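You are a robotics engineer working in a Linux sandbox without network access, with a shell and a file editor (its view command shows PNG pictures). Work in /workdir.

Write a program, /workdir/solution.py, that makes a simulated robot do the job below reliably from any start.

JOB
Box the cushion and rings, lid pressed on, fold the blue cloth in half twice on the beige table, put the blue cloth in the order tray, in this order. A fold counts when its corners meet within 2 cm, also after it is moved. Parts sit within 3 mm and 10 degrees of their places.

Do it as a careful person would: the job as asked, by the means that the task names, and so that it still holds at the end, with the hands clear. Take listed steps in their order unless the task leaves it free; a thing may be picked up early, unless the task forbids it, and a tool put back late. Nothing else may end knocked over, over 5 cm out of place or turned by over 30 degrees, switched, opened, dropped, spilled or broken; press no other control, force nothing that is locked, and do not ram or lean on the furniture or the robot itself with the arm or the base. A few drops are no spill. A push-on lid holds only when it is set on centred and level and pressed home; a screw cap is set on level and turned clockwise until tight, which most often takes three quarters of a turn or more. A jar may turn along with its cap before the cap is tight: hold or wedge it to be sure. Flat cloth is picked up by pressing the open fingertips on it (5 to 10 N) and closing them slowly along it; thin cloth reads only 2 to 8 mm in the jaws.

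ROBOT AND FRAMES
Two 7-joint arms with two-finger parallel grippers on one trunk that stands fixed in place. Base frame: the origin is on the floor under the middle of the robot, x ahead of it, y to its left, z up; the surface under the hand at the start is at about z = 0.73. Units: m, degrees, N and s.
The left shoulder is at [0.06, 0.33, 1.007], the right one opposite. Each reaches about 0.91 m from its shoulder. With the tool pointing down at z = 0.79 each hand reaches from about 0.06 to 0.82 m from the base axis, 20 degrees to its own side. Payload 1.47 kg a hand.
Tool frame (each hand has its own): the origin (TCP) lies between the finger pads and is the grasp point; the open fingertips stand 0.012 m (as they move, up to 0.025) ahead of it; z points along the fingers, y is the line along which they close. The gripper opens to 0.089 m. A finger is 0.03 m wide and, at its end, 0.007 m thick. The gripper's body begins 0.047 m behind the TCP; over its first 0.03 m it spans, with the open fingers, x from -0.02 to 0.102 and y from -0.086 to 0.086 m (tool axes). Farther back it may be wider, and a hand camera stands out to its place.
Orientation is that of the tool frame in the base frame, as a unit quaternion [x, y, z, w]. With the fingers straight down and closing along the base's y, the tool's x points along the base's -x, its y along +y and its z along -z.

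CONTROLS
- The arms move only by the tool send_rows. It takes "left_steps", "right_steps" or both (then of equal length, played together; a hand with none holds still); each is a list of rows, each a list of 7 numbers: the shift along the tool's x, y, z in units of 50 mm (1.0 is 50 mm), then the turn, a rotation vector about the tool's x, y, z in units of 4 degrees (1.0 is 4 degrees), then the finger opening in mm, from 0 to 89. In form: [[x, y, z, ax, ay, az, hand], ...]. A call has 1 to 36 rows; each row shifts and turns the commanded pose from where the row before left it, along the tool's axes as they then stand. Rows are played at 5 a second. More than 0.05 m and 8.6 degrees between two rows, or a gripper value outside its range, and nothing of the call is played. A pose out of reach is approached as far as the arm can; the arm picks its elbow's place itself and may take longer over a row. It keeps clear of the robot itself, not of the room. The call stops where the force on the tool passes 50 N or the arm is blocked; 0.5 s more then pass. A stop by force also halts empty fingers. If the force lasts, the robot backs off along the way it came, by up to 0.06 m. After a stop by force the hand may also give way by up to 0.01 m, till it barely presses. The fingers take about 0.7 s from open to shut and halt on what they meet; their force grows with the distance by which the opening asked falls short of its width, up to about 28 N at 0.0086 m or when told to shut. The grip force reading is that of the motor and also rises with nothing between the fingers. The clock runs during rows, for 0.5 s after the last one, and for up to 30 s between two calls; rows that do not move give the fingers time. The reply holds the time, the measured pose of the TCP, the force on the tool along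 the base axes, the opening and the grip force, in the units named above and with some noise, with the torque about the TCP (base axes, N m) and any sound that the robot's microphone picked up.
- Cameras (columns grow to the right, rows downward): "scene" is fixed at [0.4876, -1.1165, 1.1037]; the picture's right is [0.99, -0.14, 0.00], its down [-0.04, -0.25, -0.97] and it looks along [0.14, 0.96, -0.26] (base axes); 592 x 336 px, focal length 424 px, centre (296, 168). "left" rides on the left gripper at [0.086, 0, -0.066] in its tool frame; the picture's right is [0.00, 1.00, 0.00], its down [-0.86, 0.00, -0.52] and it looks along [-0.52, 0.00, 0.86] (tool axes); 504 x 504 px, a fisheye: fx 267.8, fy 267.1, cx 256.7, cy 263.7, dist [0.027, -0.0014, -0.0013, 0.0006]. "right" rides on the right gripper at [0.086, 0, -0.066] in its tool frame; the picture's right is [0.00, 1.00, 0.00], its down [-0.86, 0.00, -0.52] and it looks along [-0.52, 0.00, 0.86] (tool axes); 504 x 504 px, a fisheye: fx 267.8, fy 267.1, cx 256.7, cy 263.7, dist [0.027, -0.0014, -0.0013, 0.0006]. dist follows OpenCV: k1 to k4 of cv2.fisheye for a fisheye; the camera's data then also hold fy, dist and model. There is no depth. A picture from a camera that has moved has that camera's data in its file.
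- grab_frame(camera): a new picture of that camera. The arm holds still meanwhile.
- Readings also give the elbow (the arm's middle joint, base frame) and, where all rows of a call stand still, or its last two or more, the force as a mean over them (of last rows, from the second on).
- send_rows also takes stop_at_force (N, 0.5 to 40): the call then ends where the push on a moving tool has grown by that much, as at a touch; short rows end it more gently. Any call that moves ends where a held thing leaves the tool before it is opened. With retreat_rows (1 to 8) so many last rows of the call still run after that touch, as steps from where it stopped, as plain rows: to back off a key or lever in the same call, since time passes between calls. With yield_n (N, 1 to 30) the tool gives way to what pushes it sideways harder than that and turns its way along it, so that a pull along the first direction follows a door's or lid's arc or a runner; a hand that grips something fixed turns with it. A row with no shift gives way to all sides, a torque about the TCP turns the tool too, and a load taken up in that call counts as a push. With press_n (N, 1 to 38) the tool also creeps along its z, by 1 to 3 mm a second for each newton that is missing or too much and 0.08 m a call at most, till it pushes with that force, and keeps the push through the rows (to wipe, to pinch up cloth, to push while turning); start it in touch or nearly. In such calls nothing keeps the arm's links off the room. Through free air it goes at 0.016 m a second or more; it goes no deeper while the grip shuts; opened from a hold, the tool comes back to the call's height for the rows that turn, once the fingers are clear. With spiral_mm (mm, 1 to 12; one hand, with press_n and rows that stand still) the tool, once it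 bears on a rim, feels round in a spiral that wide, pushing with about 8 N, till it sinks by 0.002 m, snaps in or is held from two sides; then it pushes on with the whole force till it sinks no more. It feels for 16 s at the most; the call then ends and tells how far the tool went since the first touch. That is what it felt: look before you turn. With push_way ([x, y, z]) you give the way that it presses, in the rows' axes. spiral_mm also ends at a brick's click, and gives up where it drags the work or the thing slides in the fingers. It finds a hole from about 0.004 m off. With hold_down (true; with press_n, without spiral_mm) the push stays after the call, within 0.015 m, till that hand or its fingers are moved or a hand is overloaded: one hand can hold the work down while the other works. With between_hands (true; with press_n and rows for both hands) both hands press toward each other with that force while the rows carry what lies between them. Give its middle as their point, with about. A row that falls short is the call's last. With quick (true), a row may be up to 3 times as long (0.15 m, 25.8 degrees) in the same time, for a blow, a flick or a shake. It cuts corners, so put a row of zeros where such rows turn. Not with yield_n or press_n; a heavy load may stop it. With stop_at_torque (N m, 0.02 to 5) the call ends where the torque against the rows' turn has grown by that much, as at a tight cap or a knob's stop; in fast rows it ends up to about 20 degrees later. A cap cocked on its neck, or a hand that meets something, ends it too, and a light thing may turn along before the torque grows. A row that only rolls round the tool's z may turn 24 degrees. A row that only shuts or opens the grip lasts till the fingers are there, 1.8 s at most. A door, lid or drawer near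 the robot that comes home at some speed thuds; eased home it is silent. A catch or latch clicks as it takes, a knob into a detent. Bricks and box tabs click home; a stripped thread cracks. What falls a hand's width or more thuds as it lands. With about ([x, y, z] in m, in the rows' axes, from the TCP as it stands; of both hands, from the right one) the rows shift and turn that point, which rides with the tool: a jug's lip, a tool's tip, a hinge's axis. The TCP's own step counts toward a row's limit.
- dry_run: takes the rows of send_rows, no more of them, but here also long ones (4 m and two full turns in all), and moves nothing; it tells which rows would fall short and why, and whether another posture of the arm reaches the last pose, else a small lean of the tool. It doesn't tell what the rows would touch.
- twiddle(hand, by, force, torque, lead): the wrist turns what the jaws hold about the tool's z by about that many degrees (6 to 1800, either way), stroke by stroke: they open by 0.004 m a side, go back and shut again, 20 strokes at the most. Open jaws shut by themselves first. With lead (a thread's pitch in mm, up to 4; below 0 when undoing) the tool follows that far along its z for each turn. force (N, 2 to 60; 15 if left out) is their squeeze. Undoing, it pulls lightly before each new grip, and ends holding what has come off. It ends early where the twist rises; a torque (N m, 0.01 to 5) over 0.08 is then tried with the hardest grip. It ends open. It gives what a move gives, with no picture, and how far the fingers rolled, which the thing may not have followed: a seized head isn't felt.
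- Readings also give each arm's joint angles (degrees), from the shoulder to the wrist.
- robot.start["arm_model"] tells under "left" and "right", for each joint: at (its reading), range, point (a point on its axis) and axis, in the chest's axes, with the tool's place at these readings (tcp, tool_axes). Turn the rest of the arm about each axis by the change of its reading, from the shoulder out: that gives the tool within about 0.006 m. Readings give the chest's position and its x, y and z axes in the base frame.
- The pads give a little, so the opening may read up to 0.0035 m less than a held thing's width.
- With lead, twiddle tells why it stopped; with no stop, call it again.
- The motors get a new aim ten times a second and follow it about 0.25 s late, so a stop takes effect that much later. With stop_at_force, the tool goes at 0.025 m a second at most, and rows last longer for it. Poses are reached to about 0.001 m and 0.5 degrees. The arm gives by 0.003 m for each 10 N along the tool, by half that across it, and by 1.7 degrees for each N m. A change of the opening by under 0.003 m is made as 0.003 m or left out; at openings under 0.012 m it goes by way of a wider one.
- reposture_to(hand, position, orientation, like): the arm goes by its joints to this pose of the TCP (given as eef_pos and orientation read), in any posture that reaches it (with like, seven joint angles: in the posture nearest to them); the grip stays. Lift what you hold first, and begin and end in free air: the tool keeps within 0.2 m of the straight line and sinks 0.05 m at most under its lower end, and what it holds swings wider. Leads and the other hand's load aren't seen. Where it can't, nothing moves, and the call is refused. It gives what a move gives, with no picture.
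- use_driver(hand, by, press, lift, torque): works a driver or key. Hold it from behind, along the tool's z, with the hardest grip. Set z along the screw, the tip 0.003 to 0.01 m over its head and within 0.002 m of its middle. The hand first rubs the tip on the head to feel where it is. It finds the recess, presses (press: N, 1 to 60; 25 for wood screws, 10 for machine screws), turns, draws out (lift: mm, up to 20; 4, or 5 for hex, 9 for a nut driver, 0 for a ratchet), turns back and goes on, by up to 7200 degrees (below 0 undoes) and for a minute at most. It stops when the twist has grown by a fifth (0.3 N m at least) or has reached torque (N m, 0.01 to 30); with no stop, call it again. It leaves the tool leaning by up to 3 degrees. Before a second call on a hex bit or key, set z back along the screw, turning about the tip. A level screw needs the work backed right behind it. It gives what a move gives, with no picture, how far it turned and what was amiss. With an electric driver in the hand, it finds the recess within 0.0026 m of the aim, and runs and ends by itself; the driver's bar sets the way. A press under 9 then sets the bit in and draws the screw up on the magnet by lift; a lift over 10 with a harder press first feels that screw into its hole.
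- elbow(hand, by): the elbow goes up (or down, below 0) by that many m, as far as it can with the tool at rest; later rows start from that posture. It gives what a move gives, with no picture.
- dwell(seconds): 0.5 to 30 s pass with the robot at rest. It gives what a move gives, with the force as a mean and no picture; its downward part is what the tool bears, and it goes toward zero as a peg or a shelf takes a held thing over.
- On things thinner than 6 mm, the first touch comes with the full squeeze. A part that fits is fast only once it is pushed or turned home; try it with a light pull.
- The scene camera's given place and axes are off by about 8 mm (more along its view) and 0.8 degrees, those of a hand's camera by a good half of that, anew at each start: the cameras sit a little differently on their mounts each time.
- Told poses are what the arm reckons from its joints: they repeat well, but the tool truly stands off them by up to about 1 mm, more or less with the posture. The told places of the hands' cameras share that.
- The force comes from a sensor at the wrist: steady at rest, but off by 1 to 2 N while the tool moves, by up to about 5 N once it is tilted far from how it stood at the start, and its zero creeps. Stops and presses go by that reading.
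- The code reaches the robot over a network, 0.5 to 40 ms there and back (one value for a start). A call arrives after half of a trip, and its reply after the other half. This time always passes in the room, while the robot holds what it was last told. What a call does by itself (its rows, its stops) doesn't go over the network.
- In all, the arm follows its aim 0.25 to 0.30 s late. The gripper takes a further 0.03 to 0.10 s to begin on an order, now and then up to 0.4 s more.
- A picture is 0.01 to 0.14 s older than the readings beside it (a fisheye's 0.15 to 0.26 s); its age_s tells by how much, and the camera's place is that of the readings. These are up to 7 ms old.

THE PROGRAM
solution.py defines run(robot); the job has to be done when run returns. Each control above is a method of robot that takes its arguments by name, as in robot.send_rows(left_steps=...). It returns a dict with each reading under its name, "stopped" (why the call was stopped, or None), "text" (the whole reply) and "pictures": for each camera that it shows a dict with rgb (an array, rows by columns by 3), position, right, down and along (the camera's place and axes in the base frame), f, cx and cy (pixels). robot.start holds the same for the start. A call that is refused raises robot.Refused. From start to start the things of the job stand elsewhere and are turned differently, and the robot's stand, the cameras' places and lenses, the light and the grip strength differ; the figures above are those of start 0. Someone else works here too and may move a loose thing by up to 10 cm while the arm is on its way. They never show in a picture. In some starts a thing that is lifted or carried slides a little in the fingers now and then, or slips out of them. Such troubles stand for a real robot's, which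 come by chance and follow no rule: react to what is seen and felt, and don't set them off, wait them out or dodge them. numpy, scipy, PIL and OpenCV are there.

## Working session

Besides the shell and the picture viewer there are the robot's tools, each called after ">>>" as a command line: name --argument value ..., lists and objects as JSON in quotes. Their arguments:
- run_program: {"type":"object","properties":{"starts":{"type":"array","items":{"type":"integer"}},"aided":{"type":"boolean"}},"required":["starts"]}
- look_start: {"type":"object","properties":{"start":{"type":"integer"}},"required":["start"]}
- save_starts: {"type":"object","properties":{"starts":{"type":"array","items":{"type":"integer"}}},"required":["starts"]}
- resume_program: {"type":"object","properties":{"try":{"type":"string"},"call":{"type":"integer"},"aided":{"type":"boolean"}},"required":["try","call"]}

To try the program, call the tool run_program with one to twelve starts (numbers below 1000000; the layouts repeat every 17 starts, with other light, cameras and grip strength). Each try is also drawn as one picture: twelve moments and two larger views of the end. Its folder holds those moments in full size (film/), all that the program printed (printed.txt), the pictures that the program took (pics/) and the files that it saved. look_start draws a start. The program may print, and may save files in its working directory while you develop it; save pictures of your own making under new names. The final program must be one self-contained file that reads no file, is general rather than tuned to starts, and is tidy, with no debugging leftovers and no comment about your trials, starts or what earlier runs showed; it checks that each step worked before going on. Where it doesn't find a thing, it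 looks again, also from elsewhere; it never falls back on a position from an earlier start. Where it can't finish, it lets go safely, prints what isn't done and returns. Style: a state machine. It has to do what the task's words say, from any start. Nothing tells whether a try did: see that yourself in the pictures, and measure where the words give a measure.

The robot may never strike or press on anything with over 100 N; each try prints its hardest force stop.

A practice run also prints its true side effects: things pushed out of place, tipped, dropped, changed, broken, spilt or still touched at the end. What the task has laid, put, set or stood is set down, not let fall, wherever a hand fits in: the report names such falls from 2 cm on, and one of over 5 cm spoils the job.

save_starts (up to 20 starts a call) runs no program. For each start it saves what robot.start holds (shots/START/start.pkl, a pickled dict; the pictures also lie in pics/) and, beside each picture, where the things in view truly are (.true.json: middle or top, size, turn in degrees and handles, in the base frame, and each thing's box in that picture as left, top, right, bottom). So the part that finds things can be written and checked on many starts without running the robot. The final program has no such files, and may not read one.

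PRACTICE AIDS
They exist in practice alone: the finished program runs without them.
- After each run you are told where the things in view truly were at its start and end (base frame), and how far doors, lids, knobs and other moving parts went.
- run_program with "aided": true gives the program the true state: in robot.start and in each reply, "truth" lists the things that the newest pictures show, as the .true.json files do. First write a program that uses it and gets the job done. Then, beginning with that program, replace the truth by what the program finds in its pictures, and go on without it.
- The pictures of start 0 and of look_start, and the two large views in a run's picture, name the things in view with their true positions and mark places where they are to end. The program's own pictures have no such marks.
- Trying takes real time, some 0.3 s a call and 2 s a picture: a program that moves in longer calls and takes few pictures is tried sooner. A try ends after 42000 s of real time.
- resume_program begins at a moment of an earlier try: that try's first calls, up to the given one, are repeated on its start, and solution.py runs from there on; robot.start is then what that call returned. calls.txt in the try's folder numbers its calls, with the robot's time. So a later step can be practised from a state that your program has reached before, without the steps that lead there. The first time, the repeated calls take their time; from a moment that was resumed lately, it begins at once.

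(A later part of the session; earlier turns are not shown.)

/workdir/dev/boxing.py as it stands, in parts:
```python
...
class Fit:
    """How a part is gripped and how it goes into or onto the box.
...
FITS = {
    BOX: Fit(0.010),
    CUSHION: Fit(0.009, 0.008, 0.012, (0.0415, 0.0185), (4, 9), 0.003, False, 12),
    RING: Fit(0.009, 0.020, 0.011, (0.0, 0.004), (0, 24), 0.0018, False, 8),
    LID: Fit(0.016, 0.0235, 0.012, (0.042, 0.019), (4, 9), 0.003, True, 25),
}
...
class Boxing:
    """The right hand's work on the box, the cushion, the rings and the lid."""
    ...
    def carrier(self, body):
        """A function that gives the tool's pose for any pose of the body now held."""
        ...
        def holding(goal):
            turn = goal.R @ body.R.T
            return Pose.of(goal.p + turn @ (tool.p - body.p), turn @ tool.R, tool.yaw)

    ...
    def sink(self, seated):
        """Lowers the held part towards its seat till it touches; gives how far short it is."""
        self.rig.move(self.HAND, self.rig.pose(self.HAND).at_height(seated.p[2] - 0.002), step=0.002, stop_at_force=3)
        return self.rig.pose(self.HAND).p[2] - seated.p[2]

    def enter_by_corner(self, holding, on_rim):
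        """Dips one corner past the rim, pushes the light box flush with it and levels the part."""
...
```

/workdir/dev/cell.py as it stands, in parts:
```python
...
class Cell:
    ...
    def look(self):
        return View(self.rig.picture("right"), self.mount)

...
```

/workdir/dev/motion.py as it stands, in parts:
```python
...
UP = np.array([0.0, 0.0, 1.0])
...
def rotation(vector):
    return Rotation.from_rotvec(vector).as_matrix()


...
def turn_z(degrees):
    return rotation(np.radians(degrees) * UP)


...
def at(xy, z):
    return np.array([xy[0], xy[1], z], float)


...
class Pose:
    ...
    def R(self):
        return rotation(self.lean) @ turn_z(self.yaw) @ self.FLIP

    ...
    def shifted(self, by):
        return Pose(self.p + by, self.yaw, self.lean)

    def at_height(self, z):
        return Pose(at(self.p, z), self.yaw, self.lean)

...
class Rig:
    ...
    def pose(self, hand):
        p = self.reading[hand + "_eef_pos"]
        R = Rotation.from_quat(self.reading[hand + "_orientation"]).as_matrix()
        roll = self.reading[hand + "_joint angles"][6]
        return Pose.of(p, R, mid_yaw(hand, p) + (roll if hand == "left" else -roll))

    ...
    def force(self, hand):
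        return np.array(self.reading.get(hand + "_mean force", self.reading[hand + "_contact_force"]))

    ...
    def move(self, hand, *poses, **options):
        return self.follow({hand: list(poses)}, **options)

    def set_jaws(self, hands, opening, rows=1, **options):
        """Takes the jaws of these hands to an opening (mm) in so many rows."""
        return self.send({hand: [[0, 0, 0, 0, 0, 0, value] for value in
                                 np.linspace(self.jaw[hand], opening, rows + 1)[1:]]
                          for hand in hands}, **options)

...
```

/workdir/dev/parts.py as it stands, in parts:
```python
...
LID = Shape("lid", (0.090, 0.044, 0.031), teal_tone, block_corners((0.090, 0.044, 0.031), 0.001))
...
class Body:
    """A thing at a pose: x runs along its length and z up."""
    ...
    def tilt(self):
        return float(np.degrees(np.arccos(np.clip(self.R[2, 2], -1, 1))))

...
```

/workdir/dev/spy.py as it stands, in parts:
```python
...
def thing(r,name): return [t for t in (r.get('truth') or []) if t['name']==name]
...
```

```bash
cd /workdir && cat dev/cell.py dev/boxing.py dev/spy.py dev/a3.py dev/a4.py
```

```text
# --------------------------------------------------------------------------
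# The work cell: the arms, the right hand's camera and what stands fixed
# --------------------------------------------------------------------------

class Trouble(Exception):
    """A step did not work; the state machine decides what comes next."""


class Cell:
    TRAVEL_Z = TABLE_Z + 0.105
    PARK = {"left": Pose((0.40, 0.34, 1.03), 180), "right": Pose((0.42, -0.33, 1.03), 180)}

    def __init__(self, robot):
        self.rig = Rig(robot)
        self.mount = np.zeros(6)
        self.board = None
        self.tray = None

    def look(self):
        return View(self.rig.picture("right"), self.mount)

    def travel(self, hand, goal, jaw=None):
        """Goes up to a safe height, across, and down to the goal."""
        now = self.rig.pose(hand)
        path = [now.at_height(self.TRAVEL_Z)] if now.p[2] < self.TRAVEL_Z - 0.003 else []
        path += [goal.at_height(self.TRAVEL_Z)] if goal.p[2] < self.TRAVEL_Z else []
        if not self.rig.move(hand, *path, goal, jaw=jaw, rest=2):
            raise Trouble(f"the {hand} hand did not get to its place")

    def look_from(self, pose):
        self.travel("right", pose)
        return self.look()


# --------------------------------------------------------------------------
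# Boxing the cushion and the rings
# --------------------------------------------------------------------------

class Fit:
    """How a part is gripped and how it goes into or onto the box.

    grip: how far the fingertips reach down its sides; seat: its middle over
    the box's middle; depth: how far it goes in; corner: the corner of its
    mating outline; tilt: the pitch and roll at which that corner is entered
    first, by sink; over: it goes over its mate, not into it; force: the push.
    """

    def __init__(self, grip, seat=0.0, depth=0.0, corner=(0, 0), tilt=(0, 0), sink=0.0, over=False, force=0.0):
        self.grip, self.seat, self.depth, self.corner = grip, seat, depth, corner
        self.tilt, self.sink, self.over, self.force = tilt, sink, over, force


FITS = {
    BOX: Fit(0.010),
    CUSHION: Fit(0.009, 0.008, 0.012, (0.0415, 0.0185), (4, 9), 0.003, False, 12),
    RING: Fit(0.009, 0.020, 0.011, (0.0, 0.004), (0, 24), 0.0018, False, 8),
    LID: Fit(0.016, 0.0235, 0.012, (0.042, 0.019), (4, 9), 0.003, True, 25),
}


def facing(body, way):
    """The same body, end for end if need be, with its x axis that way."""
    return body if body.R[:, 0] @ way >= 0 else Body(body.shape, body.p, body.R @ turn_z(180), body.support)


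class Boxing:
    """The right hand's work on the box, the cushion, the rings and the lid."""

    HAND = "right"
    LOOKOUTS = [Pose((0.42, -0.33, 1.03), 180), Pose((0.50, -0.12, 1.03), 180), Pose((0.30, -0.12, 0.98), 180),
                Pose((0.58, -0.30, 0.98), 180), Pose((0.30, -0.38, 0.98), 180), Pose((0.50, 0.06, 1.00), 180)]

    def __init__(self, cell):
        self.cell, self.rig = cell, cell.rig
        self.known = {shape: [] for shape in FITS}
        self.box = None
        self.has_cushion = False
        self.calibrated = False
        self.station = None

    # ---- finding ----

    def in_box(self, body):
        return self.has_cushion and Patch(self.box.p, 0.083, 0.016, self.box.yaw).distance(body.p) < 0.003

    def note(self, view):
        """Takes what a view from high up shows as the places where to look for the things."""
        grid = Grid(view.p, 0.36, 0.0015)
        for shape in FITS:
            found = [body for body in spot(shape, view, grid) if shape is not RING or not self.in_box(body)]
            self.known[shape] = found + [old for old in self.known[shape]
                                         if all(np.linalg.norm(old.p - new.p) > 0.03 for new in found)]

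    def above(self, body, z=TABLE_Z + 0.11):
        """The pose from which the camera looks down on a body."""
        middle = mid_yaw(self.HAND, body.p)
        yaw = middle if body.shape is RING else nearest_angle(body.yaw, middle, 180)
        return Pose(at(body.p[:2] + 0.075 * direction(yaw), z), yaw)

    def measure(self, shape, view, near):
        """The exact pose of the thing of this shape that the view shows nearest to a place."""
        found = [body for body in spot(shape, view, Grid(near, 0.13, 0.001))
                 if shape is not RING or not self.in_box(body)]
        if not found:
            return None, 0.0
        guess = min(found, key=lambda body: np.linalg.norm(body.p[:2] - near[:2]))
        doubt = spread(4, 4, 5, 3, 0.1, 20) if shape is RING else spread(8, 8, 5, 8, 8, 10)
        best = fit(guess, [view], doubt)
        for slide in (0.012, -0.012, 0.024, -0.024):
            if best.support < 0.8 and shape is not RING:
                best = max(best, fit(guess.moved(np.array([slide, 0, 0, 0, 0, 0])), [view], doubt),
                           key=lambda body: body.support)
        return best, np.linalg.norm(guess.p[:2] - view.p[:2])

    def locate(self, shape):
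        """Finds a thing from close above; where it is not in its place, looks for it from high up."""
        lookouts = iter(self.LOOKOUTS)
        for _ in range(14):
            if not self.known[shape]:
                lookout = next(lookouts, None)
                if lookout is None:
                    break
                self.note(self.cell.look_from(lookout))
                continue
            guess = self.known[shape].pop(0)
            view = self.cell.look_from(self.above(guess))
            body, aside = self.measure(shape, view, guess.p)
            if body and aside > 0.045:
                self.known[shape].insert(0, body)
            elif body and body.support > 0.5:
                return body, view
        raise Trouble(f"the {shape.name} was not found")

    def find_box(self, view=None):
        """The box's pose: from the view if it is still in its place, else by looking for it."""
        shape, rise = (CUSHION, FITS[CUSHION].seat) if self.has_cushion else (BOX, 0.0)
        body = Body(shape, self.box.p + rise * UP, self.box.R)
        if view:
            body = fit(body, [view], spread(5, 5, 1, 1, 1, 4))
        if body.support < 0.7:
            self.known[shape] = [body]
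            body, view = self.locate(shape)
        self.box = Body(BOX, body.place((0, 0, -rise)), body.R)
        return view

    def free_place(self, view):
        """A bare, level place near the board with room for the fingers, away from the cloth's side."""
        grid = Grid(view.p, 0.36, 0.003)
        xy = grid.points(TABLE_Z)[..., :2]
        free = bare_table(view, grid) & (self.cell.board.distance(xy) > 0.005)
        for body in self.known[CUSHION] + self.known[RING] + self.known[LID]:
            free &= Patch(body.p, *body.shape.size[:2], body.yaw).distance(xy) > 0.008
        room = ndimage.minimum_filter(ndimage.distance_transform_edt(free) * grid.cell, (int(0.05 / grid.cell), 1))
        reach = np.linalg.norm(xy - SHOULDER[self.HAND], axis=2)
        worth = np.minimum(room, 0.065) - 0.3 * np.maximum(0, reach - 0.56) \
            - 0.3 * np.maximum(0, 0.35 - reach) - 0.25 * np.maximum(0, xy[..., 1] - self.cell.board.middle[1] + 0.05)
        worth[(room < 0.04) | (reach > 0.66)] = -1
        best = np.unravel_index(np.argmax(worth), worth.shape)
        return worth[best], xy[best]

    # ---- handling ----

    def grasp_pose(self, body):
        shape = body.shape
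        tip = shape.size[2] / 2 - FITS[shape].grip + tip_reach(shape.size[1])
        if shape is RING:
            return Pose(body.p + tip * UP, nearest_angle(body.yaw, mid_yaw(self.HAND, body.p), 180))
        body = facing(body, at(direction(mid_yaw(self.HAND, body.p)), 0))
        return Pose.of(body.place((0, 0, tip)), body.R @ Pose.FLIP, mid_yaw(self.HAND, body.p))

    def pick(self, body, first_view):
        """Takes a thing by its sides after a last look at it; gives its pose in the tool's frame."""
        rig, shape = self.rig, body.shape
        grasp = self.grasp_pose(body)
        opening = 1000 * shape.size[1] + (18 if self.calibrated else 22)
        self.cell.travel(self.HAND, grasp.shifted(-0.03 * grasp.R[:, 2]), jaw=opening)
        view = self.cell.look()
        turns = (3, 0.1, 4) if shape is RING else (4, 4, 3)
        if self.calibrated:
            body = fit(body, [first_view, view], spread(3, 3, 6, *turns))
        body = fit(body, [view], spread(3, 3, 0.3 if self.calibrated else 4, *turns))
        self.known[shape].insert(0, body)
        if body.support < 0.5:
            raise Trouble(f"the {shape.name} is no longer in its place")
        grasp = self.grasp_pose(body)
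        rig.move(self.HAND, grasp.shifted(-0.018 * grasp.R[:, 2]), step=0.01, rest=1)
        rig.move(self.HAND, grasp, step=0.005, stop_at_force=4)
        if np.linalg.norm(rig.pose(self.HAND).p - grasp.p) > FITS[shape].grip - 0.004:
            raise Trouble(f"the fingers met something beside the {shape.name}")
        rig.shut(self.HAND)
        self.check_hold(shape)
        self.known[shape].pop(0)
        tool = rig.pose(self.HAND)
        p = tool.R.T @ (body.p - tool.p)
        return Body(shape, (p[0], 0, p[2]), np.diag([1.0, -1.0, -1.0]))

    def check_hold(self, shape):
        if abs(self.rig.width(self.HAND) - shape.size[1]) > 0.003:
            raise Trouble(f"the {shape.name} is not between the fingers")

    def see_held(self, held, view):
        """Measures how a thing sits in the fingers now; gives its pose in the base frame."""
        self.check_hold(held.shape)
        tool = self.rig.pose(self.HAND)
        guess = Body(held.shape, tool.p + tool.R @ held.p, tool.R @ held.R)
        aside = 0.5 if self.calibrated else 4
        doubt = spread(4, aside, 1.5, 0.3, 0.1, 0.3) if held.shape is RING else spread(5, aside, 4, 0.5, 6, 0.5)
        body = fit(guess, [view], doubt)
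        if body.support < 0.45:
            raise Trouble(f"the {held.shape.name} is not seen in the fingers")
        return body

    def carrier(self, body):
        """A function that gives the tool's pose for any pose of the body now held."""
        tool = self.rig.pose(self.HAND)

        def holding(goal):
            turn = goal.R @ body.R.T
            return Pose.of(goal.p + turn @ (tool.p - body.p), turn @ tool.R, tool.yaw)

        return holding

    def let_go(self, shape):
        self.rig.set_jaws([self.HAND], 1000 * shape.size[1] + 12, 2)
        self.rig.move(self.HAND, self.rig.pose(self.HAND).shifted(0.03 * UP), step=0.015)

    def set_down(self, held, xy):
        """Stands the held thing on the table, level and lengthwise ahead."""
        shape = held.shape
        body = self.see_held(held, self.cell.look_from(Pose(at(xy, TABLE_Z + 0.08), 180)))
        holding = self.carrier(body)
        goal = facing(Body(shape, at(xy, TABLE_Z + shape.size[2] / 2), np.eye(3)), body.R[:, 0])
        self.rig.move(self.HAND, holding(goal).shifted(0.014 * UP), step=0.015)
        self.rig.move(self.HAND, holding(goal).shifted(-0.012 * UP), step=0.003, stop_at_force=4)
        if not self.rig.stopped:
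            raise Trouble(f"the {shape.name} did not meet the table")
        self.rig.set_jaws([self.HAND], 0, 3, press_n=6)
        self.let_go(shape)
        return goal

    def sink(self, seated):
        """Lowers the held part towards its seat till it touches; gives how far short it is."""
        self.rig.move(self.HAND, self.rig.pose(self.HAND).at_height(seated.p[2] - 0.002), step=0.002, stop_at_force=3)
        return self.rig.pose(self.HAND).p[2] - seated.p[2]

    def enter_by_corner(self, holding, on_rim):
        """Dips one corner past the rim, pushes the light box flush with it and levels the part."""
        how = FITS[on_rim.shape]
        corner = np.array([*how.corner, -on_rim.shape.size[2] / 2])
        way = np.sign([*how.corner, 0]) * (-1 if how.over else 1)

        def stage(push, sink, pitch, roll):
            R = on_rim.R @ rotation(np.radians([0, pitch * how.tilt[0], 0])) \
                @ rotation(np.radians([-roll * how.tilt[1], 0, 0]))
            return holding(Body(on_rim.shape, on_rim.place(corner + push * way - sink * UP) - R @ corner, R))

        self.rig.move(self.HAND, stage(0, -0.005, 0, 0), stage(-0.0025, -0.005, 0.5, 0.5),
                      stage(-0.0025, -0.003, 1, 1), step=0.005, turn=5, rest=1)
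        path = [stage(-0.0025, how.sink, 1, 1), stage(0.002, how.sink, 1, 1), stage(0.0025, how.sink, 0, 1)]
        path += [stage(0.0025 + 0.0015 * share, how.sink, 0, 1 - share) for share in (0.25, 0.5, 0.75, 1)]
        self.rig.move(self.HAND, *path, step=0.002, turn=3, stop_at_force=8, rest=1)

    def insert(self, held, pick_place=lambda view: 0.0):
        """Takes the held part to its seat in the box and presses it home."""
        rig, shape, how = self.rig, held.shape, FITS[held.shape]
        for _ in range(3):
            view = self.find_box(self.cell.look_from(self.above(self.box)))
            body = self.see_held(held, view)
            holding = self.carrier(body)
            self.box = facing(self.box, body.R[:, 0])
            seat = Body(shape, self.box.place((pick_place(view), 0, how.seat)), turn_z(self.box.yaw))
            seated = holding(seat)
            self.cell.travel(self.HAND, seated.shifted((how.depth + 0.016) * UP))
            rig.move(self.HAND, seated.shifted((how.depth + 0.005) * UP), step=0.01, rest=1)
            short = self.sink(seated)
            if short > how.depth / 2:
                rim = short if abs(short - how.depth) < 0.0025 else how.depth
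                self.enter_by_corner(holding, Body(shape, seat.p + rim * UP, seat.R))
                short = self.sink(seated)
            self.check_hold(shape)
            if short < how.depth / 2:
                rig.set_jaws([self.HAND], 0, 6, press_n=how.force)
                self.let_go(shape)
                return
        raise Trouble(f"the {shape.name} does not go in")

    def empty_pockets(self, view):
        """The places along the box of the pockets that show no copper."""
        patch = np.stack(np.meshgrid(np.linspace(-0.006, 0.006, 9), np.linspace(-0.002, 0.002, 3), 0.029), -1)[:, :, 0]
        return [x for x in (-POCKET_PITCH, 0.0, POCKET_PITCH)
                if np.median(view.sample(view.green, view.project(self.box.place(patch + (x, 0, 0))))) > -0.2]

    # ---- states ----

    def survey(self):
        self.rig.follow({hand: [pose] for hand, pose in Cell.PARK.items()}, jaw=89, rest=2)
        views = []
        for lookout in self.LOOKOUTS:
            views.append(self.cell.look_from(lookout))
            self.note(views[-1])
            self.cell.board = self.cell.board or spot_board(views[-1], Grid(views[-1].p, 0.36, 0.0015))
            if len(views) > 1 and self.cell.board and all(self.known.values()):
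                worth, self.station = max((self.free_place(view) for view in views), key=lambda place: place[0])
                if worth > -0.03:
                    return "set box"
        raise Trouble("not all things were found, or no free place for the box")

    def set_box(self):
        self.box = self.set_down(self.pick(*self.locate(BOX)), self.station)
        return "calibrate"

    def calibrate(self):
        poses = [Pose(at(self.box.p[:2] + back * direction(yaw), TABLE_Z + z), yaw)
                 for yaw, back, z in ((180, 0.02, 0.09), (100, 0.08, 0.10), (180, 0.06, 0.25), (260, 0.08, 0.10))]
        mount = calibrate(self.box, [self.cell.look_from(pose) for pose in poses])
        if mount is None:
            raise Trouble("the views of the box disagree")
        self.cell.mount, self.calibrated = mount, True
        return "cushion"

    def put_cushion(self):
        self.insert(self.pick(*self.locate(CUSHION)))
        self.has_cushion = True
        return "ring"

    def put_ring(self):
        if not self.empty_pockets(self.find_box(self.cell.look_from(self.above(self.box)))):
            return "lid"
        self.insert(self.pick(*self.locate(RING)), lambda view: self.empty_pockets(view)[0])
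        return "ring"

    def put_lid(self):
        self.insert(self.pick(*self.locate(LID)))
        return "press"


# ---- debugging (development only) ----
import sys, time, pickle, functools
T0=time.time(); SPY={'pics':[]}
NAMES={'box':'ring box','lid':'ring box lid','cushion':'ring cushion','ring':'copper ring'}
def thing(r,name): return [t for t in (r.get('truth') or []) if t['name']==name]
def vs(rig,b):
    if b is None: return 'None'
    T=thing(getattr(rig,'frame',{}),NAMES[b.shape.name]); s=f'{b.shape.name} {b.p.round(4)} yaw {b.yaw:.1f} tilt {b.tilt:.1f} sup {b.support:.2f}'
    if T:
        t=min(T,key=lambda t:np.linalg.norm(t['centre']-b.p)); s+=f" err {((b.p-t['centre'])*1000).round(1)} {(b.yaw-t['yaw']+90)%180-90:.1f} truetilt {t['tilt']}"
    return s
def spy(cls,name,after):
    f=getattr(cls,name)
    @functools.wraps(f)
    def g(self,*a,**k):
        r=f(self,*a,**k); rig=getattr(self,'rig',self); m=after(self,rig,r,*a)
        if m: print(f"{rig.reading['time']:6.1f} {name}",m)
        return r
    setattr(cls,name,g)
def _send(s,rig,r,*a):
    R=rig.reading; x={k:v for k,v in R.items() if not k.startswith(('left_','right_','chest','left joints','right joints','stops so')) and k not in('time','stopped','text','pictures','truth')}
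    st=R['stopped'] if R['stopped'] and 'as much as was asked' not in R['stopped'] else ''
    return f'{x} {st}' if x or st else None
spy(Rig,'send',_send)
def _pic(s,rig,r,*a):
    SPY['pics'].append((rig.reading['time'],a[0],r,rig.frame.get('truth'),{k:v for k,v in rig.reading.items() if k not in('pictures','truth','text')}))
spy(Rig,'picture',_pic)
spy(Rig,'shut',lambda s,rig,r,h:f"w {rig.width(h)} F {rig.reading[h+'_grasp_force']}")
spy(Boxing,'measure',lambda s,rig,r,*a:vs(rig,r[0]))
spy(Boxing,'see_held',lambda s,rig,r,*a:vs(rig,r)+f" inhand {(rig.pose('right').R.T@(r.p-rig.pose('right').p)*1000).round(1)} was {(a[0].p*1000).round(1)}")
spy(Boxing,'find_box',lambda s,rig,r,*a:vs(rig,s.box))
spy(Boxing,'sink',lambda s,rig,r,*a:f"short {r*1000:.1f} off {((rig.pose('right').p-a[0].p)[:2]*1000).round(1)} stop {rig.stopped}")
spy(Boxing,'enter_by_corner',lambda s,rig,r,*a:f"stop {rig.stopped} F {rig.force('right')}")
spy(Boxing,'empty_pockets',lambda s,rig,r,*a:str(r))
spy(Boxing,'free_place',lambda s,rig,r,*a:str(r))
spy(Boxing,'calibrate',lambda s,rig,r,*a:f'{(s.cell.mount[:3]*1000).round(1)} {np.degrees(s.cell.mount[3:]).round(2)}')
def run(robot):
    sys.stdout=open('log.txt','w',1)
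    cell=Cell(robot); B=Boxing(cell); rig=cell.rig; H='right'
    S={'survey':B.survey,'set box':B.set_box,'calibrate':B.calibrate,'cushion':B.put_cushion,'ring':B.put_ring,'lid':B.put_lid}
    st='survey'
    try:
        while st in S:
            print('STATE',st); st=S[st]()
        cell.look(); print(thing(rig.frame,'ring box lid'))
        p=B.box.p
        rig.move(H,Pose(at(p,0.812),180),jaw=24,rest=1); rig.move(H,Pose(at(p,0.79),180),step=0.002,stop_at_force=3); print('touch',rig.pose(H).p)
        for f in (15,25,38,38):
            rig.set_jaws([H],24,7,press_n=f); print('press',f,rig.pose(H).p,rig.force(H))
        rig.move(H,rig.pose(H).shifted(0.03*UP),step=0.01); rig.move(H,rig.pose(H),jaw=64,rest=2); cell.look(); t=thing(rig.frame,'ring box lid')[0]; print(t)
        rig.move(H,Pose(at(t['centre'],0.785),180),step=0.01); rig.shut(H); rig.move(H,rig.pose(H).shifted(0.01*UP),step=0.005,rest=2); cell.look(); print(thing(rig.frame,'ring box lid'),thing(rig.frame,'ring box'))
        rig.move(H,rig.pose(H).shifted(-0.014*UP),step=0.002,stop_at_force=4); B.let_go(LID)
    except Trouble as e: print('TROUBLE',e)
    pickle.dump(SPY['pics'],open('spy.pkl','wb'))
def run(robot):
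    cell=Cell(robot); rig=cell.rig; H='right'; rig.jaw[H]=0; B=Boxing(cell)
    def tr(tag=''):
        cell.look(); print(tag,rig.force(H),rig.reading['right_moment'],[(t['centre'],t['yaw'],t['tilt'],t['foot_top_z'][0]) for t in rig.frame['truth'] if t['name'] in('ring box','ring box lid')])
    tr(); t=thing(rig.frame,'ring box lid')[0]
    tool=rig.pose(H); on_rim=Body(LID,tool.p+tool.R@[0.001,0,0.0235],turn_z(-1.7)); holding=B.carrier(on_rim); print(on_rim.p)
    how=FITS[LID]; corner=np.array([*how.corner,-0.0155]); way=-np.array([1,1,0])
    def stage(push, sink, pitch, roll):
        R = on_rim.R @ rotation(np.radians([0, pitch * how.tilt[0], 0])) @ rotation(np.radians([-roll * how.tilt[1], 0, 0]))
        return holding(Body(on_rim.shape, on_rim.place(corner + push * way - sink * UP) - R @ corner, R))
    rig.move(H,stage(0,-0.005,0,0),stage(-0.0025,-0.003,1,1),step=0.005,rest=2); tr('tilted')
    for a in [(-0.0025,0.003,1,1),(0.002,0.003,1,1),(0.0025,0.003,0,1),(0.003,0.003,0,0.5),(0.004,0.003,0,0)]:
        rig.move(H,stage(*a),step=0.002,turn=3,rest=2); tr(str(a))
    rig.move(H,rig.pose(H).at_height(0.9),Pose([0.5,-0.2,1.0],180),step=0.03)
    rig.move(H,Pose([0.5,-0.05,1.0],180,np.radians([75,0,0])),rest=2)
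    rig.move('left',Pose([0.42,0.10,0.98],180,np.radians([-75,0,0])),rest=2); rig.picture('left'); rig.picture('scene')
```

View /workdir/runs/015_start14/pics/168_left.png

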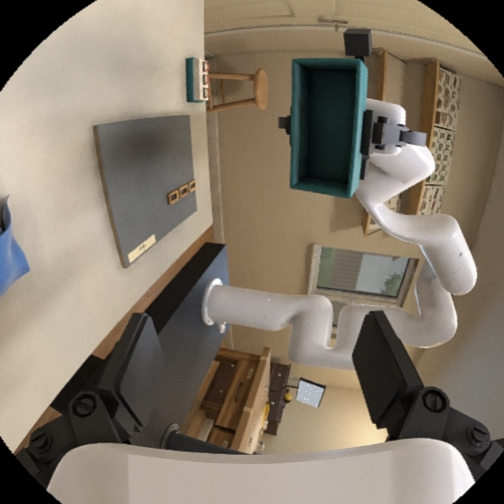

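```bash
cd /workdir && rm -f v/a.png && python3 -c "
import cv2,numpy as np
im=cv2.imread('runs/015_start14/pics/168_left.png')
a=cv2.resize(im[45:205,270:390],None,fx=5,fy=5,interpolation=cv2.INTER_CUBIC)
a=np.clip(a.astype(float)*2.0,0,255).astype(np.uint8)
b=cv2.resize(im[45:115,175:225],None,fx=800/70,fy=800/70,interpolation=cv2.INTER_CUBIC)
cv2.imwrite('v/a.png',np.hstack([a,b[:800]]))
"; cat runs/015_start14/printed.txt | cut -c1-260 | head -30; python3 -c "
import json
for t in json.load(open('shots/14/pics/000_scene.true.json')) if False else []: print(t)
"; ls shots/14/pics
```

```text
 [-0.1 -0.2  0.8] [0.05, 0.01, 0.0] [([0.59, -0.344, 0.738], 178.0, 0, 0.73), ([0.591, -0.343, 0.774], -2.0, 1, 0.758)]
[ 0.5914245  -0.34270028  0.77392212]
tilted [-0.19 -0.32 -0.1 ] [0.05, -0.04, 0.0] [([0.59, -0.344, 0.738], 178.0, 0, 0.73), ([0.595, -0.339, 0.783], -1.0, 10, 0.762)]
(-0.0025, 0.003, 1, 1) [-0.21 -0.03 -0.05] [0.01, -0.03, 0.01] [([0.59, -0.344, 0.738], 178.0, 0, 0.73), ([0.596, -0.338, 0.777], -1.0, 10, 0.756)]
(0.002, 0.003, 1, 1) [0.08 0.2  2.35] [0.0, -0.15, 0.0] [([0.59, -0.344, 0.738], 178.0, 0, 0.73), ([0.591, -0.343, 0.778], -2.0, 9, 0.758)]
(0.0025, 0.003, 0, 1) [1.21 0.2  6.17] [0.13, 0.16, -0.01] [([0.589, -0.344, 0.738], 178.0, 0, 0.73), ([0.588, -0.343, 0.777], -2.0, 9, 0.758)]
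(0.003, 0.003, 0, 0.5) [-1.42  1.33 11.1 ] [0.22, 0.41, -0.02] [([0.589, -0.344, 0.738], 178.0, 0, 0.73), ([0.589, -0.344, 0.775], -2.0, 4, 0.758)]
(0.004, 0.003, 0, 0) [ 1.51  2.17 12.87] [0.34, 0.44, -0.08] [([0.589, -0.344, 0.738], 178.0, 0, 0.73), ([0.589, -0.346, 0.773], -2.0, 1, 0.758)]
000_left.json
000_left.png
000_left.true.json
000_right.json
000_right.png
000_right.true.json
000_scene.json
000_scene.png
000_scene.true.json
```

View /workdir/v/a.png

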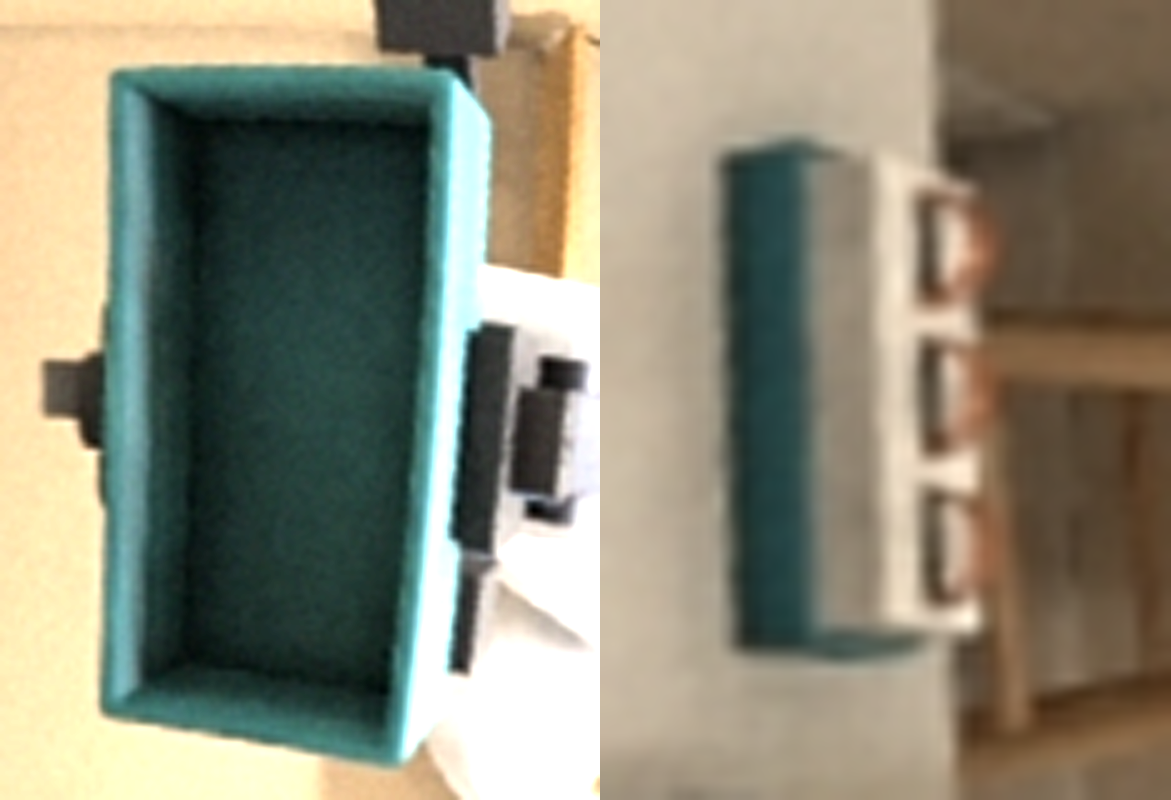

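```bash
cd /workdir && cat > dev/a5.py <<'EOF'
def run(robot):
    cell=Cell(robot); rig=cell.rig; H='right'; rig.jaw[H]=0; B=Boxing(cell)
    def tr(tag=''):
        cell.look(); print(tag,rig.pose(H).p.round(4),rig.force(H),rig.reading['right_moment'],[(t['centre'],t['yaw'],t['tilt'],t['foot_top_z'][0]) for t in rig.frame['truth'] if t['name'] in('ring box','ring box lid','ring cushion')])
    tr(); 
    print([t for t in rig.frame['truth'] if t['name'] in('ring box','ring box lid','ring cushion')])
    p0=rig.pose(H)
    for dx,dy in [(-1,-1),(-1,0),(-2,-1),(-1,-2),(0,-1),(-2,-2),(0,-2),(-2,0)]:
        rig.move(H,rig.pose(H).at_height(p0.p[2]+0.004),step=0.004)
        rig.move(H,p0.shifted(np.array([dx+2,dy+2,4])/1000),p0.shifted(np.array([dx,dy,4])/1000),step=0.004,rest=2)
        rig.move(H,rig.pose(H).at_height(p0.p[2]-0.012),step=0.002,stop_at_force=6)
        tr(f'{dx,dy} dz {(rig.pose(H).p[2]-p0.p[2])*1000:.1f}')
        if rig.pose(H).p[2]<p0.p[2]-0.004: break
EOF
./build.sh spy.py a5.py; cat build.sh; grep -n "" runs/013_start14/calls.txt | sed -n 117,126p | cut -c1-200; tail -22 runs/013_start14/log.txt | cut -c1-220
```

```text
#!/bin/bash
cd /workdir/dev; cat motion.py camera.py parts.py cell.py boxing.py "$@" > ../solution.py; python3 -m py_compile ../solution.py
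117:117 172.1 s send_rows
118:118 172.2 s grab_frame
119:119 173.8 s send_rows
120:120 174.9 s send_rows
121:121 176.5 s send_rows
122:122 178.2 s send_rows
123:123 182.6 s send_rows
124:124 183.6 s send_rows
125:125 185.2 s send_rows
126:126 185.2 s grab_frame
 172.1 see_held lid [ 0.5184 -0.3407  0.8168] yaw -1.4 tilt 0.9 sup 0.88 err [ 0.4  0.3 -0.2] -0.4 truetilt 1 inhand [ 1.2  0.  23.7] was [ 0.5  0.  23.3]
 176.5 send {'stopped in row 5 (right hand)': "the force on the tool changed by as much as was asked; the commanded pose now lies on the row's line, as far along as the tool got"} 
 176.5 sink short 12.0 off [-0.2  0.5] stop True
 182.6 enter_by_corner stop False F [0.3 0.6 5.3]
 183.6 send {'stopped in row 3 (right hand)': "the force on the tool changed by as much as was asked; the commanded pose now lies on the row's line, as far along as the tool got"} 
 183.6 sink short 11.5 off [-3.4 -4. ] stop True
 185.2 find_box box [ 0.5889 -0.3457  0.7385] yaw -1.8 tilt 0.6 sup 0.00 err [-0.1  0.3  0.5] 0.2 truetilt 0
 185.2 see_held lid [ 0.5165 -0.3412  0.8166] yaw -1.8 tilt 0.4 sup 0.90 err [0.5 0.8 0.6] 0.2 truetilt 1 inhand [ 1.2 -0.2 22.8] was [ 0.5  0.  23.3]
 189.5 send {'stopped in row 5 (right hand)': "the force on the tool changed by as much as was asked; the commanded pose now lies on the row's line, as far along as the tool got"} 
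 189.5 sink short 11.8 off [-0.7 -0.2] stop True
 194.9 send {'stopped in row 15 (right hand)': "the force on the tool changed by as much as was asked; the commanded pose now lies on the row's line, as far along as the tool got"} 
 194.9 enter_by_corner stop True F [-0.2 -0.4 -0.2]
 195.9 send {'stopped in row 2 (right hand)': "the force on the tool changed by as much as was asked; the commanded pose now lies on the row's line, as far along as the tool got"} 
 195.9 sink short 12.8 off [-1.   1.3] stop True
 197.5 find_box box [ 0.5885 -0.3484  0.7385] yaw -2.0 tilt 0.7 sup 0.00 err [1.5 0.6 0.5] -0.0 truetilt 0
 197.5 see_held lid [ 0.5147 -0.3424  0.8175] yaw -1.8 tilt 0.7 sup 0.90 err [0.7 0.6 0.5] 0.2 truetilt 1 inhand [ 1.  -0.5 22.7] was [ 0.5  0.  23.3]
 201.9 send {'stopped in row 5 (right hand)': "the force on the tool changed by as much as was asked; the commanded pose now lies on the row's line, as far along as the tool got"} 
 201.9 sink short 12.1 off [0.6 0.6] stop True
 208.2 enter_by_corner stop False F [-0.6  1.7  5.3]
 209.2 send {'stopped in row 2 (right hand)': "the force on the tool changed by as much as was asked; the commanded pose now lies on the row's line, as far along as the tool got"} 
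 209.2 sink short 11.6 off [-3.8 -3.5] stop True
TROUBLE the lid does not go in
```

>>> resume_program --try "runs/013_start14" --call 121 --aided true

```text
start 14: the program ran to its end; ended at 185 s after 9 calls; force stops 0; side effects: ring lid is still touched; picture: runs/016_start14/film.png
truly, at the start (base frame, m): ring box middle [0.43, 0.023, 0.738], turned -92.0 degrees; ring cushion middle [0.624, -0.26, 0.742], turned -126.0 degrees; copper ring middle [0.419, -0.231, 0.75], turned 83.0 degrees; copper ring middle [0.426, -0.147, 0.75], turned -30.0 degrees; copper ring middle [0.278, -0.159, 0.741], turned 119.0 degrees; ring box lid middle [0.501, -0.113, 0.754], turned 41.0 degrees; blue cloth middle [0.441, 0.179, 0.747], its own corners [[0.476, 0.059, 0.737], [0.443, 0.174, 0.731], [0.326, 0.285, 0.731], [0.511, 0.195, 0.731]], 31% lying open; beige table top [0.646, 0.152, 0.73], turned 90.0 degrees; order tray top [0.432, 0.451, 0.734], turned -100.0 degrees; order tray middle [0.432, 0.451, 0.744], turned -100.0 degrees; grey work board middle [0.416, -0.198, 0.737], turned -90.0 degrees
truly, at the end (base frame, m): ring box middle [0.591, -0.343, 0.738], turned 178.0 degrees; ring box lid middle [0.591, -0.343, 0.763], turned -2.0 degrees; blue cloth middle [0.441, 0.179, 0.747], its own corners [[0.473, 0.051, 0.738], [0.443, 0.174, 0.731], [0.326, 0.285, 0.731], [0.511, 0.195, 0.731]], 31% lying open; beige table top [0.646, 0.152, 0.73], turned 90.0 degrees; order tray top [0.432, 0.451, 0.734], turned -100.0 degrees; grey work board middle [0.416, -0.198, 0.737], turned -90.0 degrees; white bead middle [0.686, -0.298, 0.519], turned -90.0 degrees; copper cube middle [0.686, -0.238, 0.521], turned -90.0 degrees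; order tray middle [0.432, 0.451, 0.744], turned -100.0 degrees; loop cap middle [0.758, -0.268, 0.527], turned -90.0 degrees; black work board middle [0.686, -0.143, 0.516], turned -90.0 degrees
 [ 0.59   -0.3428  0.7974] [-0.1 -0.2  0.8] [0.05, 0.01, 0.0] [([0.59, -0.344, 0.738], 178.0, 0, 0.73), ([0.59, -0.344, 0.746], 178.0, 0, 0.734), ([0.591, -0.343, 0.774], -2.0, 1, 0.758)]
[{'name': 'ring box', 'centre': [0.59, -0.344, 0.738], 'size': [0.09, 0.044, 0.016], 'yaw': 178.0, 'tilt': 0, 'foot_top_z': [0.73, 0.746]}, {'name': 'ring cushion', 'centre': [0.59, -0.344, 0.746], 'size': [0.083, 0.037, 0.024], 'yaw': 178.0, 'tilt': 0, 'foot_top_z': [0.734, 0.758]}, {'name': 'ring box lid', 'centre': [0.591, -0.343, 0.774], 'size': [0.09, 0.044, 0.031], 'yaw': -2.0, 'tilt': 1, 'foot_top_z': [0.758, 0.791]}]
 180.4 send {'stopped in row 6 (right hand)': "the force on the tool changed by as much as was asked; the commanded pose now lies on the row's line, as far along as the tool got"} 
(-1, -1) dz -0.4 [ 0.5899 -0.3437  0.797 ] [-0.6 -0.3  1.6] [0.02, 0.09, 0.03] [([0.59, -0.344, 0.738], 178.0, 0, 0.73), ([0.591, -0.343, 0.746], 178.0, 0, 0.734), ([0.591, -0.344, 0.774], -2.0, 1, 0.758)]
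(-1, 0) dz -11.4 [ 0.5895 -0.3427  0.786 ] [-0.1 -0.1  2.7] [0.03, 0.05, 0.01] [([0.591, -0.343, 0.738], 178.0, 0, 0.73), ([0.591, -0.343, 0.746], 178.0, 0, 0.734), ([0.591, -0.343, 0.763], -2.0, 1, 0.747)]
```

```bash
cd /workdir && cat > dev/a5.py <<'EOF'
def run(robot):
    sys.stdout=open('log.txt','w',1)
    cell=Cell(robot); rig=cell.rig; H='right'; rig.jaw[H]=0; B=Boxing(cell)
    def tr(tag=''):
        cell.look(); print(tag,rig.pose(H).p.round(4),rig.force(H),[(t['centre'],t['yaw'],t['tilt'],t['foot_top_z'][0]) for t in rig.frame['truth'] if t['name'] in('ring box','ring box lid')])
    FITS[LID].tilt=(5.5,12); FITS[LID].sink=0.005
    tr()
    tool=rig.pose(H); lid=Body(LID,tool.p+tool.R@[0.001,0,0.0235],turn_z(-1.7)); holding=B.carrier(lid)
    for dx,dy,da in [(1,1,0),(-1,-1,0),(1,-1,0.6),(-1,1,-0.6),(0,1.3,0.8),(0,-1.3,-0.8)]:
        t=thing(rig.frame,'ring box')[0]
        on_rim=Body(LID,at(np.array(t['centre'][:2])+np.array([dx,dy])/1000,0.7735),turn_z(t['yaw']-180+da))
        rig.move(H,rig.pose(H).at_height(0.803),step=0.004)
        B.enter_by_corner(holding,on_rim); tr('  entered')
        seated=holding(Body(LID,on_rim.p-0.012*UP,on_rim.R))
        s=B.sink(seated); tr(f'{dx,dy,da} short {s*1000:.1f}')
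    for f in (10,20,30,38):
        rig.set_jaws([H],0,8,press_n=f); tr(f'press {f}')
    rig.move(H,rig.pose(H).shifted(0.012*UP),step=0.003,rest=2); tr('lifted')
EOF
./build.sh spy.py a5.py
```

```text
(no output)
```

>>> resume_program --try "runs/013_start14" --call 121 --aided true

```text
start 14: the program ran to its end; ended at 240 s after 47 calls; force stops 0; side effects: ring lid is still touched; picture: runs/017_start14/film.png
truly, at the start (base frame, m): ring box middle [0.43, 0.023, 0.738], turned -92.0 degrees; ring cushion middle [0.624, -0.26, 0.742], turned -126.0 degrees; copper ring middle [0.419, -0.231, 0.75], turned 83.0 degrees; copper ring middle [0.426, -0.147, 0.75], turned -30.0 degrees; copper ring middle [0.278, -0.159, 0.741], turned 119.0 degrees; ring box lid middle [0.501, -0.113, 0.754], turned 41.0 degrees; blue cloth middle [0.441, 0.179, 0.747], its own corners [[0.476, 0.059, 0.737], [0.443, 0.174, 0.731], [0.326, 0.285, 0.731], [0.511, 0.195, 0.731]], 31% lying open; beige table top [0.646, 0.152, 0.73], turned 90.0 degrees; order tray top [0.432, 0.451, 0.734], turned -100.0 degrees; order tray middle [0.432, 0.451, 0.744], turned -100.0 degrees; grey work board middle [0.416, -0.198, 0.737], turned -90.0 degrees
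truly, at the end (base frame, m): ring box middle [0.577, -0.363, 0.738], turned 177.0 degrees; ring box lid middle [0.577, -0.363, 0.761], turned -3.0 degrees; blue cloth middle [0.441, 0.179, 0.747], its own corners [[0.473, 0.051, 0.738], [0.443, 0.174, 0.731], [0.326, 0.285, 0.731], [0.511, 0.195, 0.731]], 31% lying open; beige table top [0.646, 0.152, 0.73], turned 90.0 degrees; order tray top [0.432, 0.451, 0.734], turned -100.0 degrees; grey work board middle [0.416, -0.198, 0.737], turned -90.0 degrees; white bead middle [0.686, -0.298, 0.519], turned -90.0 degrees; copper cube middle [0.686, -0.238, 0.521], turned -90.0 degrees; order tray middle [0.432, 0.451, 0.744], turned -100.0 degrees; loop cap middle [0.758, -0.268, 0.527], turned -90.0 degrees; black work board middle [0.686, -0.143, 0.516], turned -90.0 degrees
```

```bash
cd /workdir && grep -v "as much as was asked" runs/017_start14/log.txt | cut -c1-220
```

```text
 [ 0.59   -0.3428  0.7974] [-0.1 -0.2  0.8] [([0.59, -0.344, 0.738], 178.0, 0, 0.73), ([0.591, -0.343, 0.774], -2.0, 1, 0.758)]
 183.9 enter_by_corner stop True F [-0.1  0.  -0.4]
  entered [ 0.5871 -0.3446  0.7967] [-0.1  0.  -0.4] [([0.589, -0.347, 0.738], 178.0, 0, 0.73), ([0.588, -0.346, 0.774], -2.0, 2, 0.756)]
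 184.9 sink short 11.6 off [-2.6 -1.6] stop True
(1, 1, 0) short 11.6 [ 0.587  -0.3447  0.7966] [0.1 0.2 0.5] [([0.589, -0.347, 0.738], 178.0, 0, 0.73), ([0.588, -0.346, 0.774], -2.0, 2, 0.757)]
 190.8 enter_by_corner stop True F [ 0.3 -0.2 -0.4]
  entered [ 0.5877 -0.3413  0.7987] [ 0.3 -0.2 -0.4] [([0.586, -0.35, 0.738], 178.0, 0, 0.73), ([0.588, -0.347, 0.776], -2.0, 12, 0.755)]
 191.9 sink short 13.3 off [1.5 6.9] stop True
(-1, -1, 0) short 13.3 [ 0.5881 -0.3412  0.7983] [0.2 0.  0.3] [([0.586, -0.35, 0.738], 178.0, 0, 0.73), ([0.589, -0.347, 0.776], -2.0, 12, 0.755)]
 198.6 enter_by_corner stop True F [ 0.   0.1 -0.2]
  entered [ 0.585  -0.3448  0.7996] [ 0.   0.1 -0.2] [([0.585, -0.353, 0.738], 178.0, 0, 0.73), ([0.586, -0.35, 0.777], -1.0, 11, 0.757)]
 199.8 sink short 14.5 off [-0.4  6.6] stop True
(1, -1, 0.6) short 14.5 [ 0.5852 -0.3445  0.7995] [ 0.  -0.3  0.5] [([0.585, -0.353, 0.738], 178.0, 0, 0.73), ([0.587, -0.349, 0.777], -1.0, 11, 0.757)]
 207.6 enter_by_corner stop False F [-0.1 -0.1 -0.2]
  entered [ 0.5785 -0.3555  0.793 ] [-0.1 -0.1 -0.2] [([0.58, -0.355, 0.738], 177.0, 0, 0.73), ([0.58, -0.356, 0.77], -3.0, 1, 0.754)]
 209.4 sink short 1.1 off [-3.9 -3.6] stop True
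(-1, 1, -0.6) short 1.1 [ 0.5787 -0.3557  0.7861] [-0.1 -0.3  0.7] [([0.58, -0.356, 0.738], 177.0, 0, 0.73), ([0.58, -0.356, 0.763], -3.0, 1, 0.747)]
 217.7 enter_by_corner stop False F [-0.1  0.4 -0.2]
  entered [ 0.5743 -0.3581  0.792 ] [-0.1  0.4 -0.2] [([0.577, -0.358, 0.738], 178.0, 0, 0.73), ([0.575, -0.358, 0.769], -2.0, 1, 0.753)]
 219.3 sink short 0.8 off [-3.9 -3.8] stop True
(0, 1.3, 0.8) short 0.8 [ 0.5747 -0.3586  0.7858] [-0.4  0.1  0.6] [([0.576, -0.358, 0.738], 178.0, 0, 0.73), ([0.576, -0.359, 0.763], -2.0, 1, 0.747)]
 227.6 enter_by_corner stop False F [ 0.2  0.  -0.3]
  entered [ 0.5701 -0.363   0.7925] [ 0.2  0.  -0.3] [([0.572, -0.363, 0.738], 177.0, 0, 0.73), ([0.571, -0.363, 0.77], -3.0, 1, 0.753)]
 229.3 sink short 1.0 off [-4.3 -3.9] stop True
(0, -1.3, -0.8) short 1.0 [ 0.5703 -0.3633  0.786 ] [-0.4  0.1  1.2] [([0.572, -0.363, 0.738], 177.0, 0, 0.73), ([0.572, -0.363, 0.763], -3.0, 1, 0.747)]
 231.5 send {'heard': 'snap'} 
press 10 [ 0.5713 -0.3631  0.7843] [-1.55 -0.35  8.02] [([0.573, -0.363, 0.738], 177.0, 0, 0.73), ([0.573, -0.363, 0.762], -3.0, 1, 0.746)]
press 20 [ 0.573  -0.3632  0.7842] [-4.95 -0.17 18.77] [([0.574, -0.363, 0.738], 177.0, 0, 0.73), ([0.574, -0.363, 0.761], -3.0, 1, 0.746)]
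press 30 [ 0.5753 -0.3631  0.7834] [-8.19 -0.18 28.43] [([0.577, -0.363, 0.738], 177.0, 0, 0.73), ([0.577, -0.363, 0.761], -3.0, 0, 0.746)]
press 38 [ 0.5785 -0.3632  0.776 ] [-6.84 -0.14 33.11] [([0.578, -0.363, 0.738], 177.0, 0, 0.73), ([0.578, -0.363, 0.761], -3.0, 0, 0.746)]
lifted [ 0.5772 -0.363   0.7763] [ 4.05 -0.12 12.32] [([0.577, -0.363, 0.738], 177.0, 0, 0.73), ([0.577, -0.363, 0.761], -3.0, 0, 0.746)]
```

```bash
cd /workdir && python3 - <<'EOF'
import re
s=open('dev/boxing.py').read()
a=s.index('    def enter_by_corner'); b=s.index('    def insert')
s=s[:a]+'''    def enter_by_corner(self, holding, on_rim):
        """Dips one corner past the rim, pushes the light box flush with it side by side and levels the part."""
        how = FITS[on_rim.shape]
        corner = np.array([*how.corner, -on_rim.shape.size[2] / 2])
        way = np.sign([*how.corner, 0]) * (-0.001 if how.over else 0.001)

        def stage(along, across, sink, pitch, roll):
            R = on_rim.R @ rotation(np.radians([0, pitch * how.tilt[0], 0])) \\
                @ rotation(np.radians([-roll * how.tilt[1], 0, 0]))
            place = on_rim.place(corner + way * (along, across, 0) - sink * UP)
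            return holding(Body(on_rim.shape, place - R @ corner, R))

        self.rig.move(self.HAND, stage(0, 0, -0.005, 0, 0), stage(-2.5, -2.5, -0.005, 0.5, 0.5),
                      stage(-2.5, -2.5, -0.003, 1, 1), step=0.005, turn=5, rest=1)
        pushes = [(-2.5, -2.5, 1, 1), (2, -2.5, 1, 1), (2, 2, 1, 1), (2, 2, 1, 1), (3.5, 2, 1, 1), (4.5, 2, 0, 1),
                  (4.5, 2, 0, 1), (4.5, 3.5, 0, 1)] if how.tilt[0] else [(0, -2.5, 1, 1), (0, 3.5, 1, 1)]
        pushes += [(pushes[-1][0], 3.5 + 1.5 * share, 0, 1 - share) for share in (0.25, 0.5, 0.75, 1)]
        self.rig.move(self.HAND, *(stage(x, y, how.sink, pitch, roll) for x, y, pitch, roll in pushes),
                      step=0.002, turn=3, stop_at_force=8, rest=1)

'''+s[b:]
s=s.replace("LID: Fit(0.016, 0.0235, 0.012, (0.042, 0.019), (4, 9), 0.003, True, 25)","LID: Fit(0.016, 0.0235, 0.012, (0.042, 0.019), (5.5, 12), 0.005, True, 25)")
open('dev/boxing.py','w').write(s)
s=open('dev/a5.py').read()
s=s.replace("[(1,1,0),(-1,-1,0),(1,-1,0.6),(-1,1,-0.6),(0,1.3,0.8),(0,-1.3,-0.8)]","[(1,1,0),(-1,-1,0),(1,-1,0.6),(-1,1,-0.6),(0,1.3,0.8),(0,-1.3,-0.8),(1,-1,-1),(-1,1,1)]")
s=s[:s.index("    for f in (10,20")]
open('dev/a5.py','w').write(s)
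EOF
./build.sh spy.py a5.py
```

```text
(no output)
```

>>> resume_program --try "runs/013_start14" --call 121 --aided true

```text
start 14: the program ran to its end; ended at 262 s after 49 calls; force stops 0; side effects: ring lid is still touched; picture: runs/018_start14/film.png
truly, at the start (base frame, m): ring box middle [0.43, 0.023, 0.738], turned -92.0 degrees; ring cushion middle [0.624, -0.26, 0.742], turned -126.0 degrees; copper ring middle [0.419, -0.231, 0.75], turned 83.0 degrees; copper ring middle [0.426, -0.147, 0.75], turned -30.0 degrees; copper ring middle [0.278, -0.159, 0.741], turned 119.0 degrees; ring box lid middle [0.501, -0.113, 0.754], turned 41.0 degrees; blue cloth middle [0.441, 0.179, 0.747], its own corners [[0.476, 0.059, 0.737], [0.443, 0.174, 0.731], [0.326, 0.285, 0.731], [0.511, 0.195, 0.731]], 31% lying open; beige table top [0.646, 0.152, 0.73], turned 90.0 degrees; order tray top [0.432, 0.451, 0.734], turned -100.0 degrees; order tray middle [0.432, 0.451, 0.744], turned -100.0 degrees; grey work board middle [0.416, -0.198, 0.737], turned -90.0 degrees
truly, at the end (base frame, m): ring box middle [0.556, -0.38, 0.738], turned 176.0 degrees; ring box lid middle [0.556, -0.379, 0.763], turned -4.0 degrees; blue cloth middle [0.441, 0.179, 0.747], its own corners [[0.473, 0.051, 0.738], [0.443, 0.174, 0.731], [0.326, 0.285, 0.731], [0.511, 0.195, 0.731]], 31% lying open; beige table top [0.646, 0.152, 0.73], turned 90.0 degrees; order tray top [0.432, 0.451, 0.734], turned -100.0 degrees; grey work board middle [0.416, -0.198, 0.737], turned -90.0 degrees; white bead middle [0.686, -0.298, 0.519], turned -90.0 degrees; order tray middle [0.432, 0.451, 0.744], turned -100.0 degrees; copper cube middle [0.686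, -0.238, 0.521], turned -90.0 degrees; loop cap middle [0.758, -0.268, 0.527], turned -90.0 degrees; black work board middle [0.686, -0.143, 0.516], turned -90.0 degrees
```

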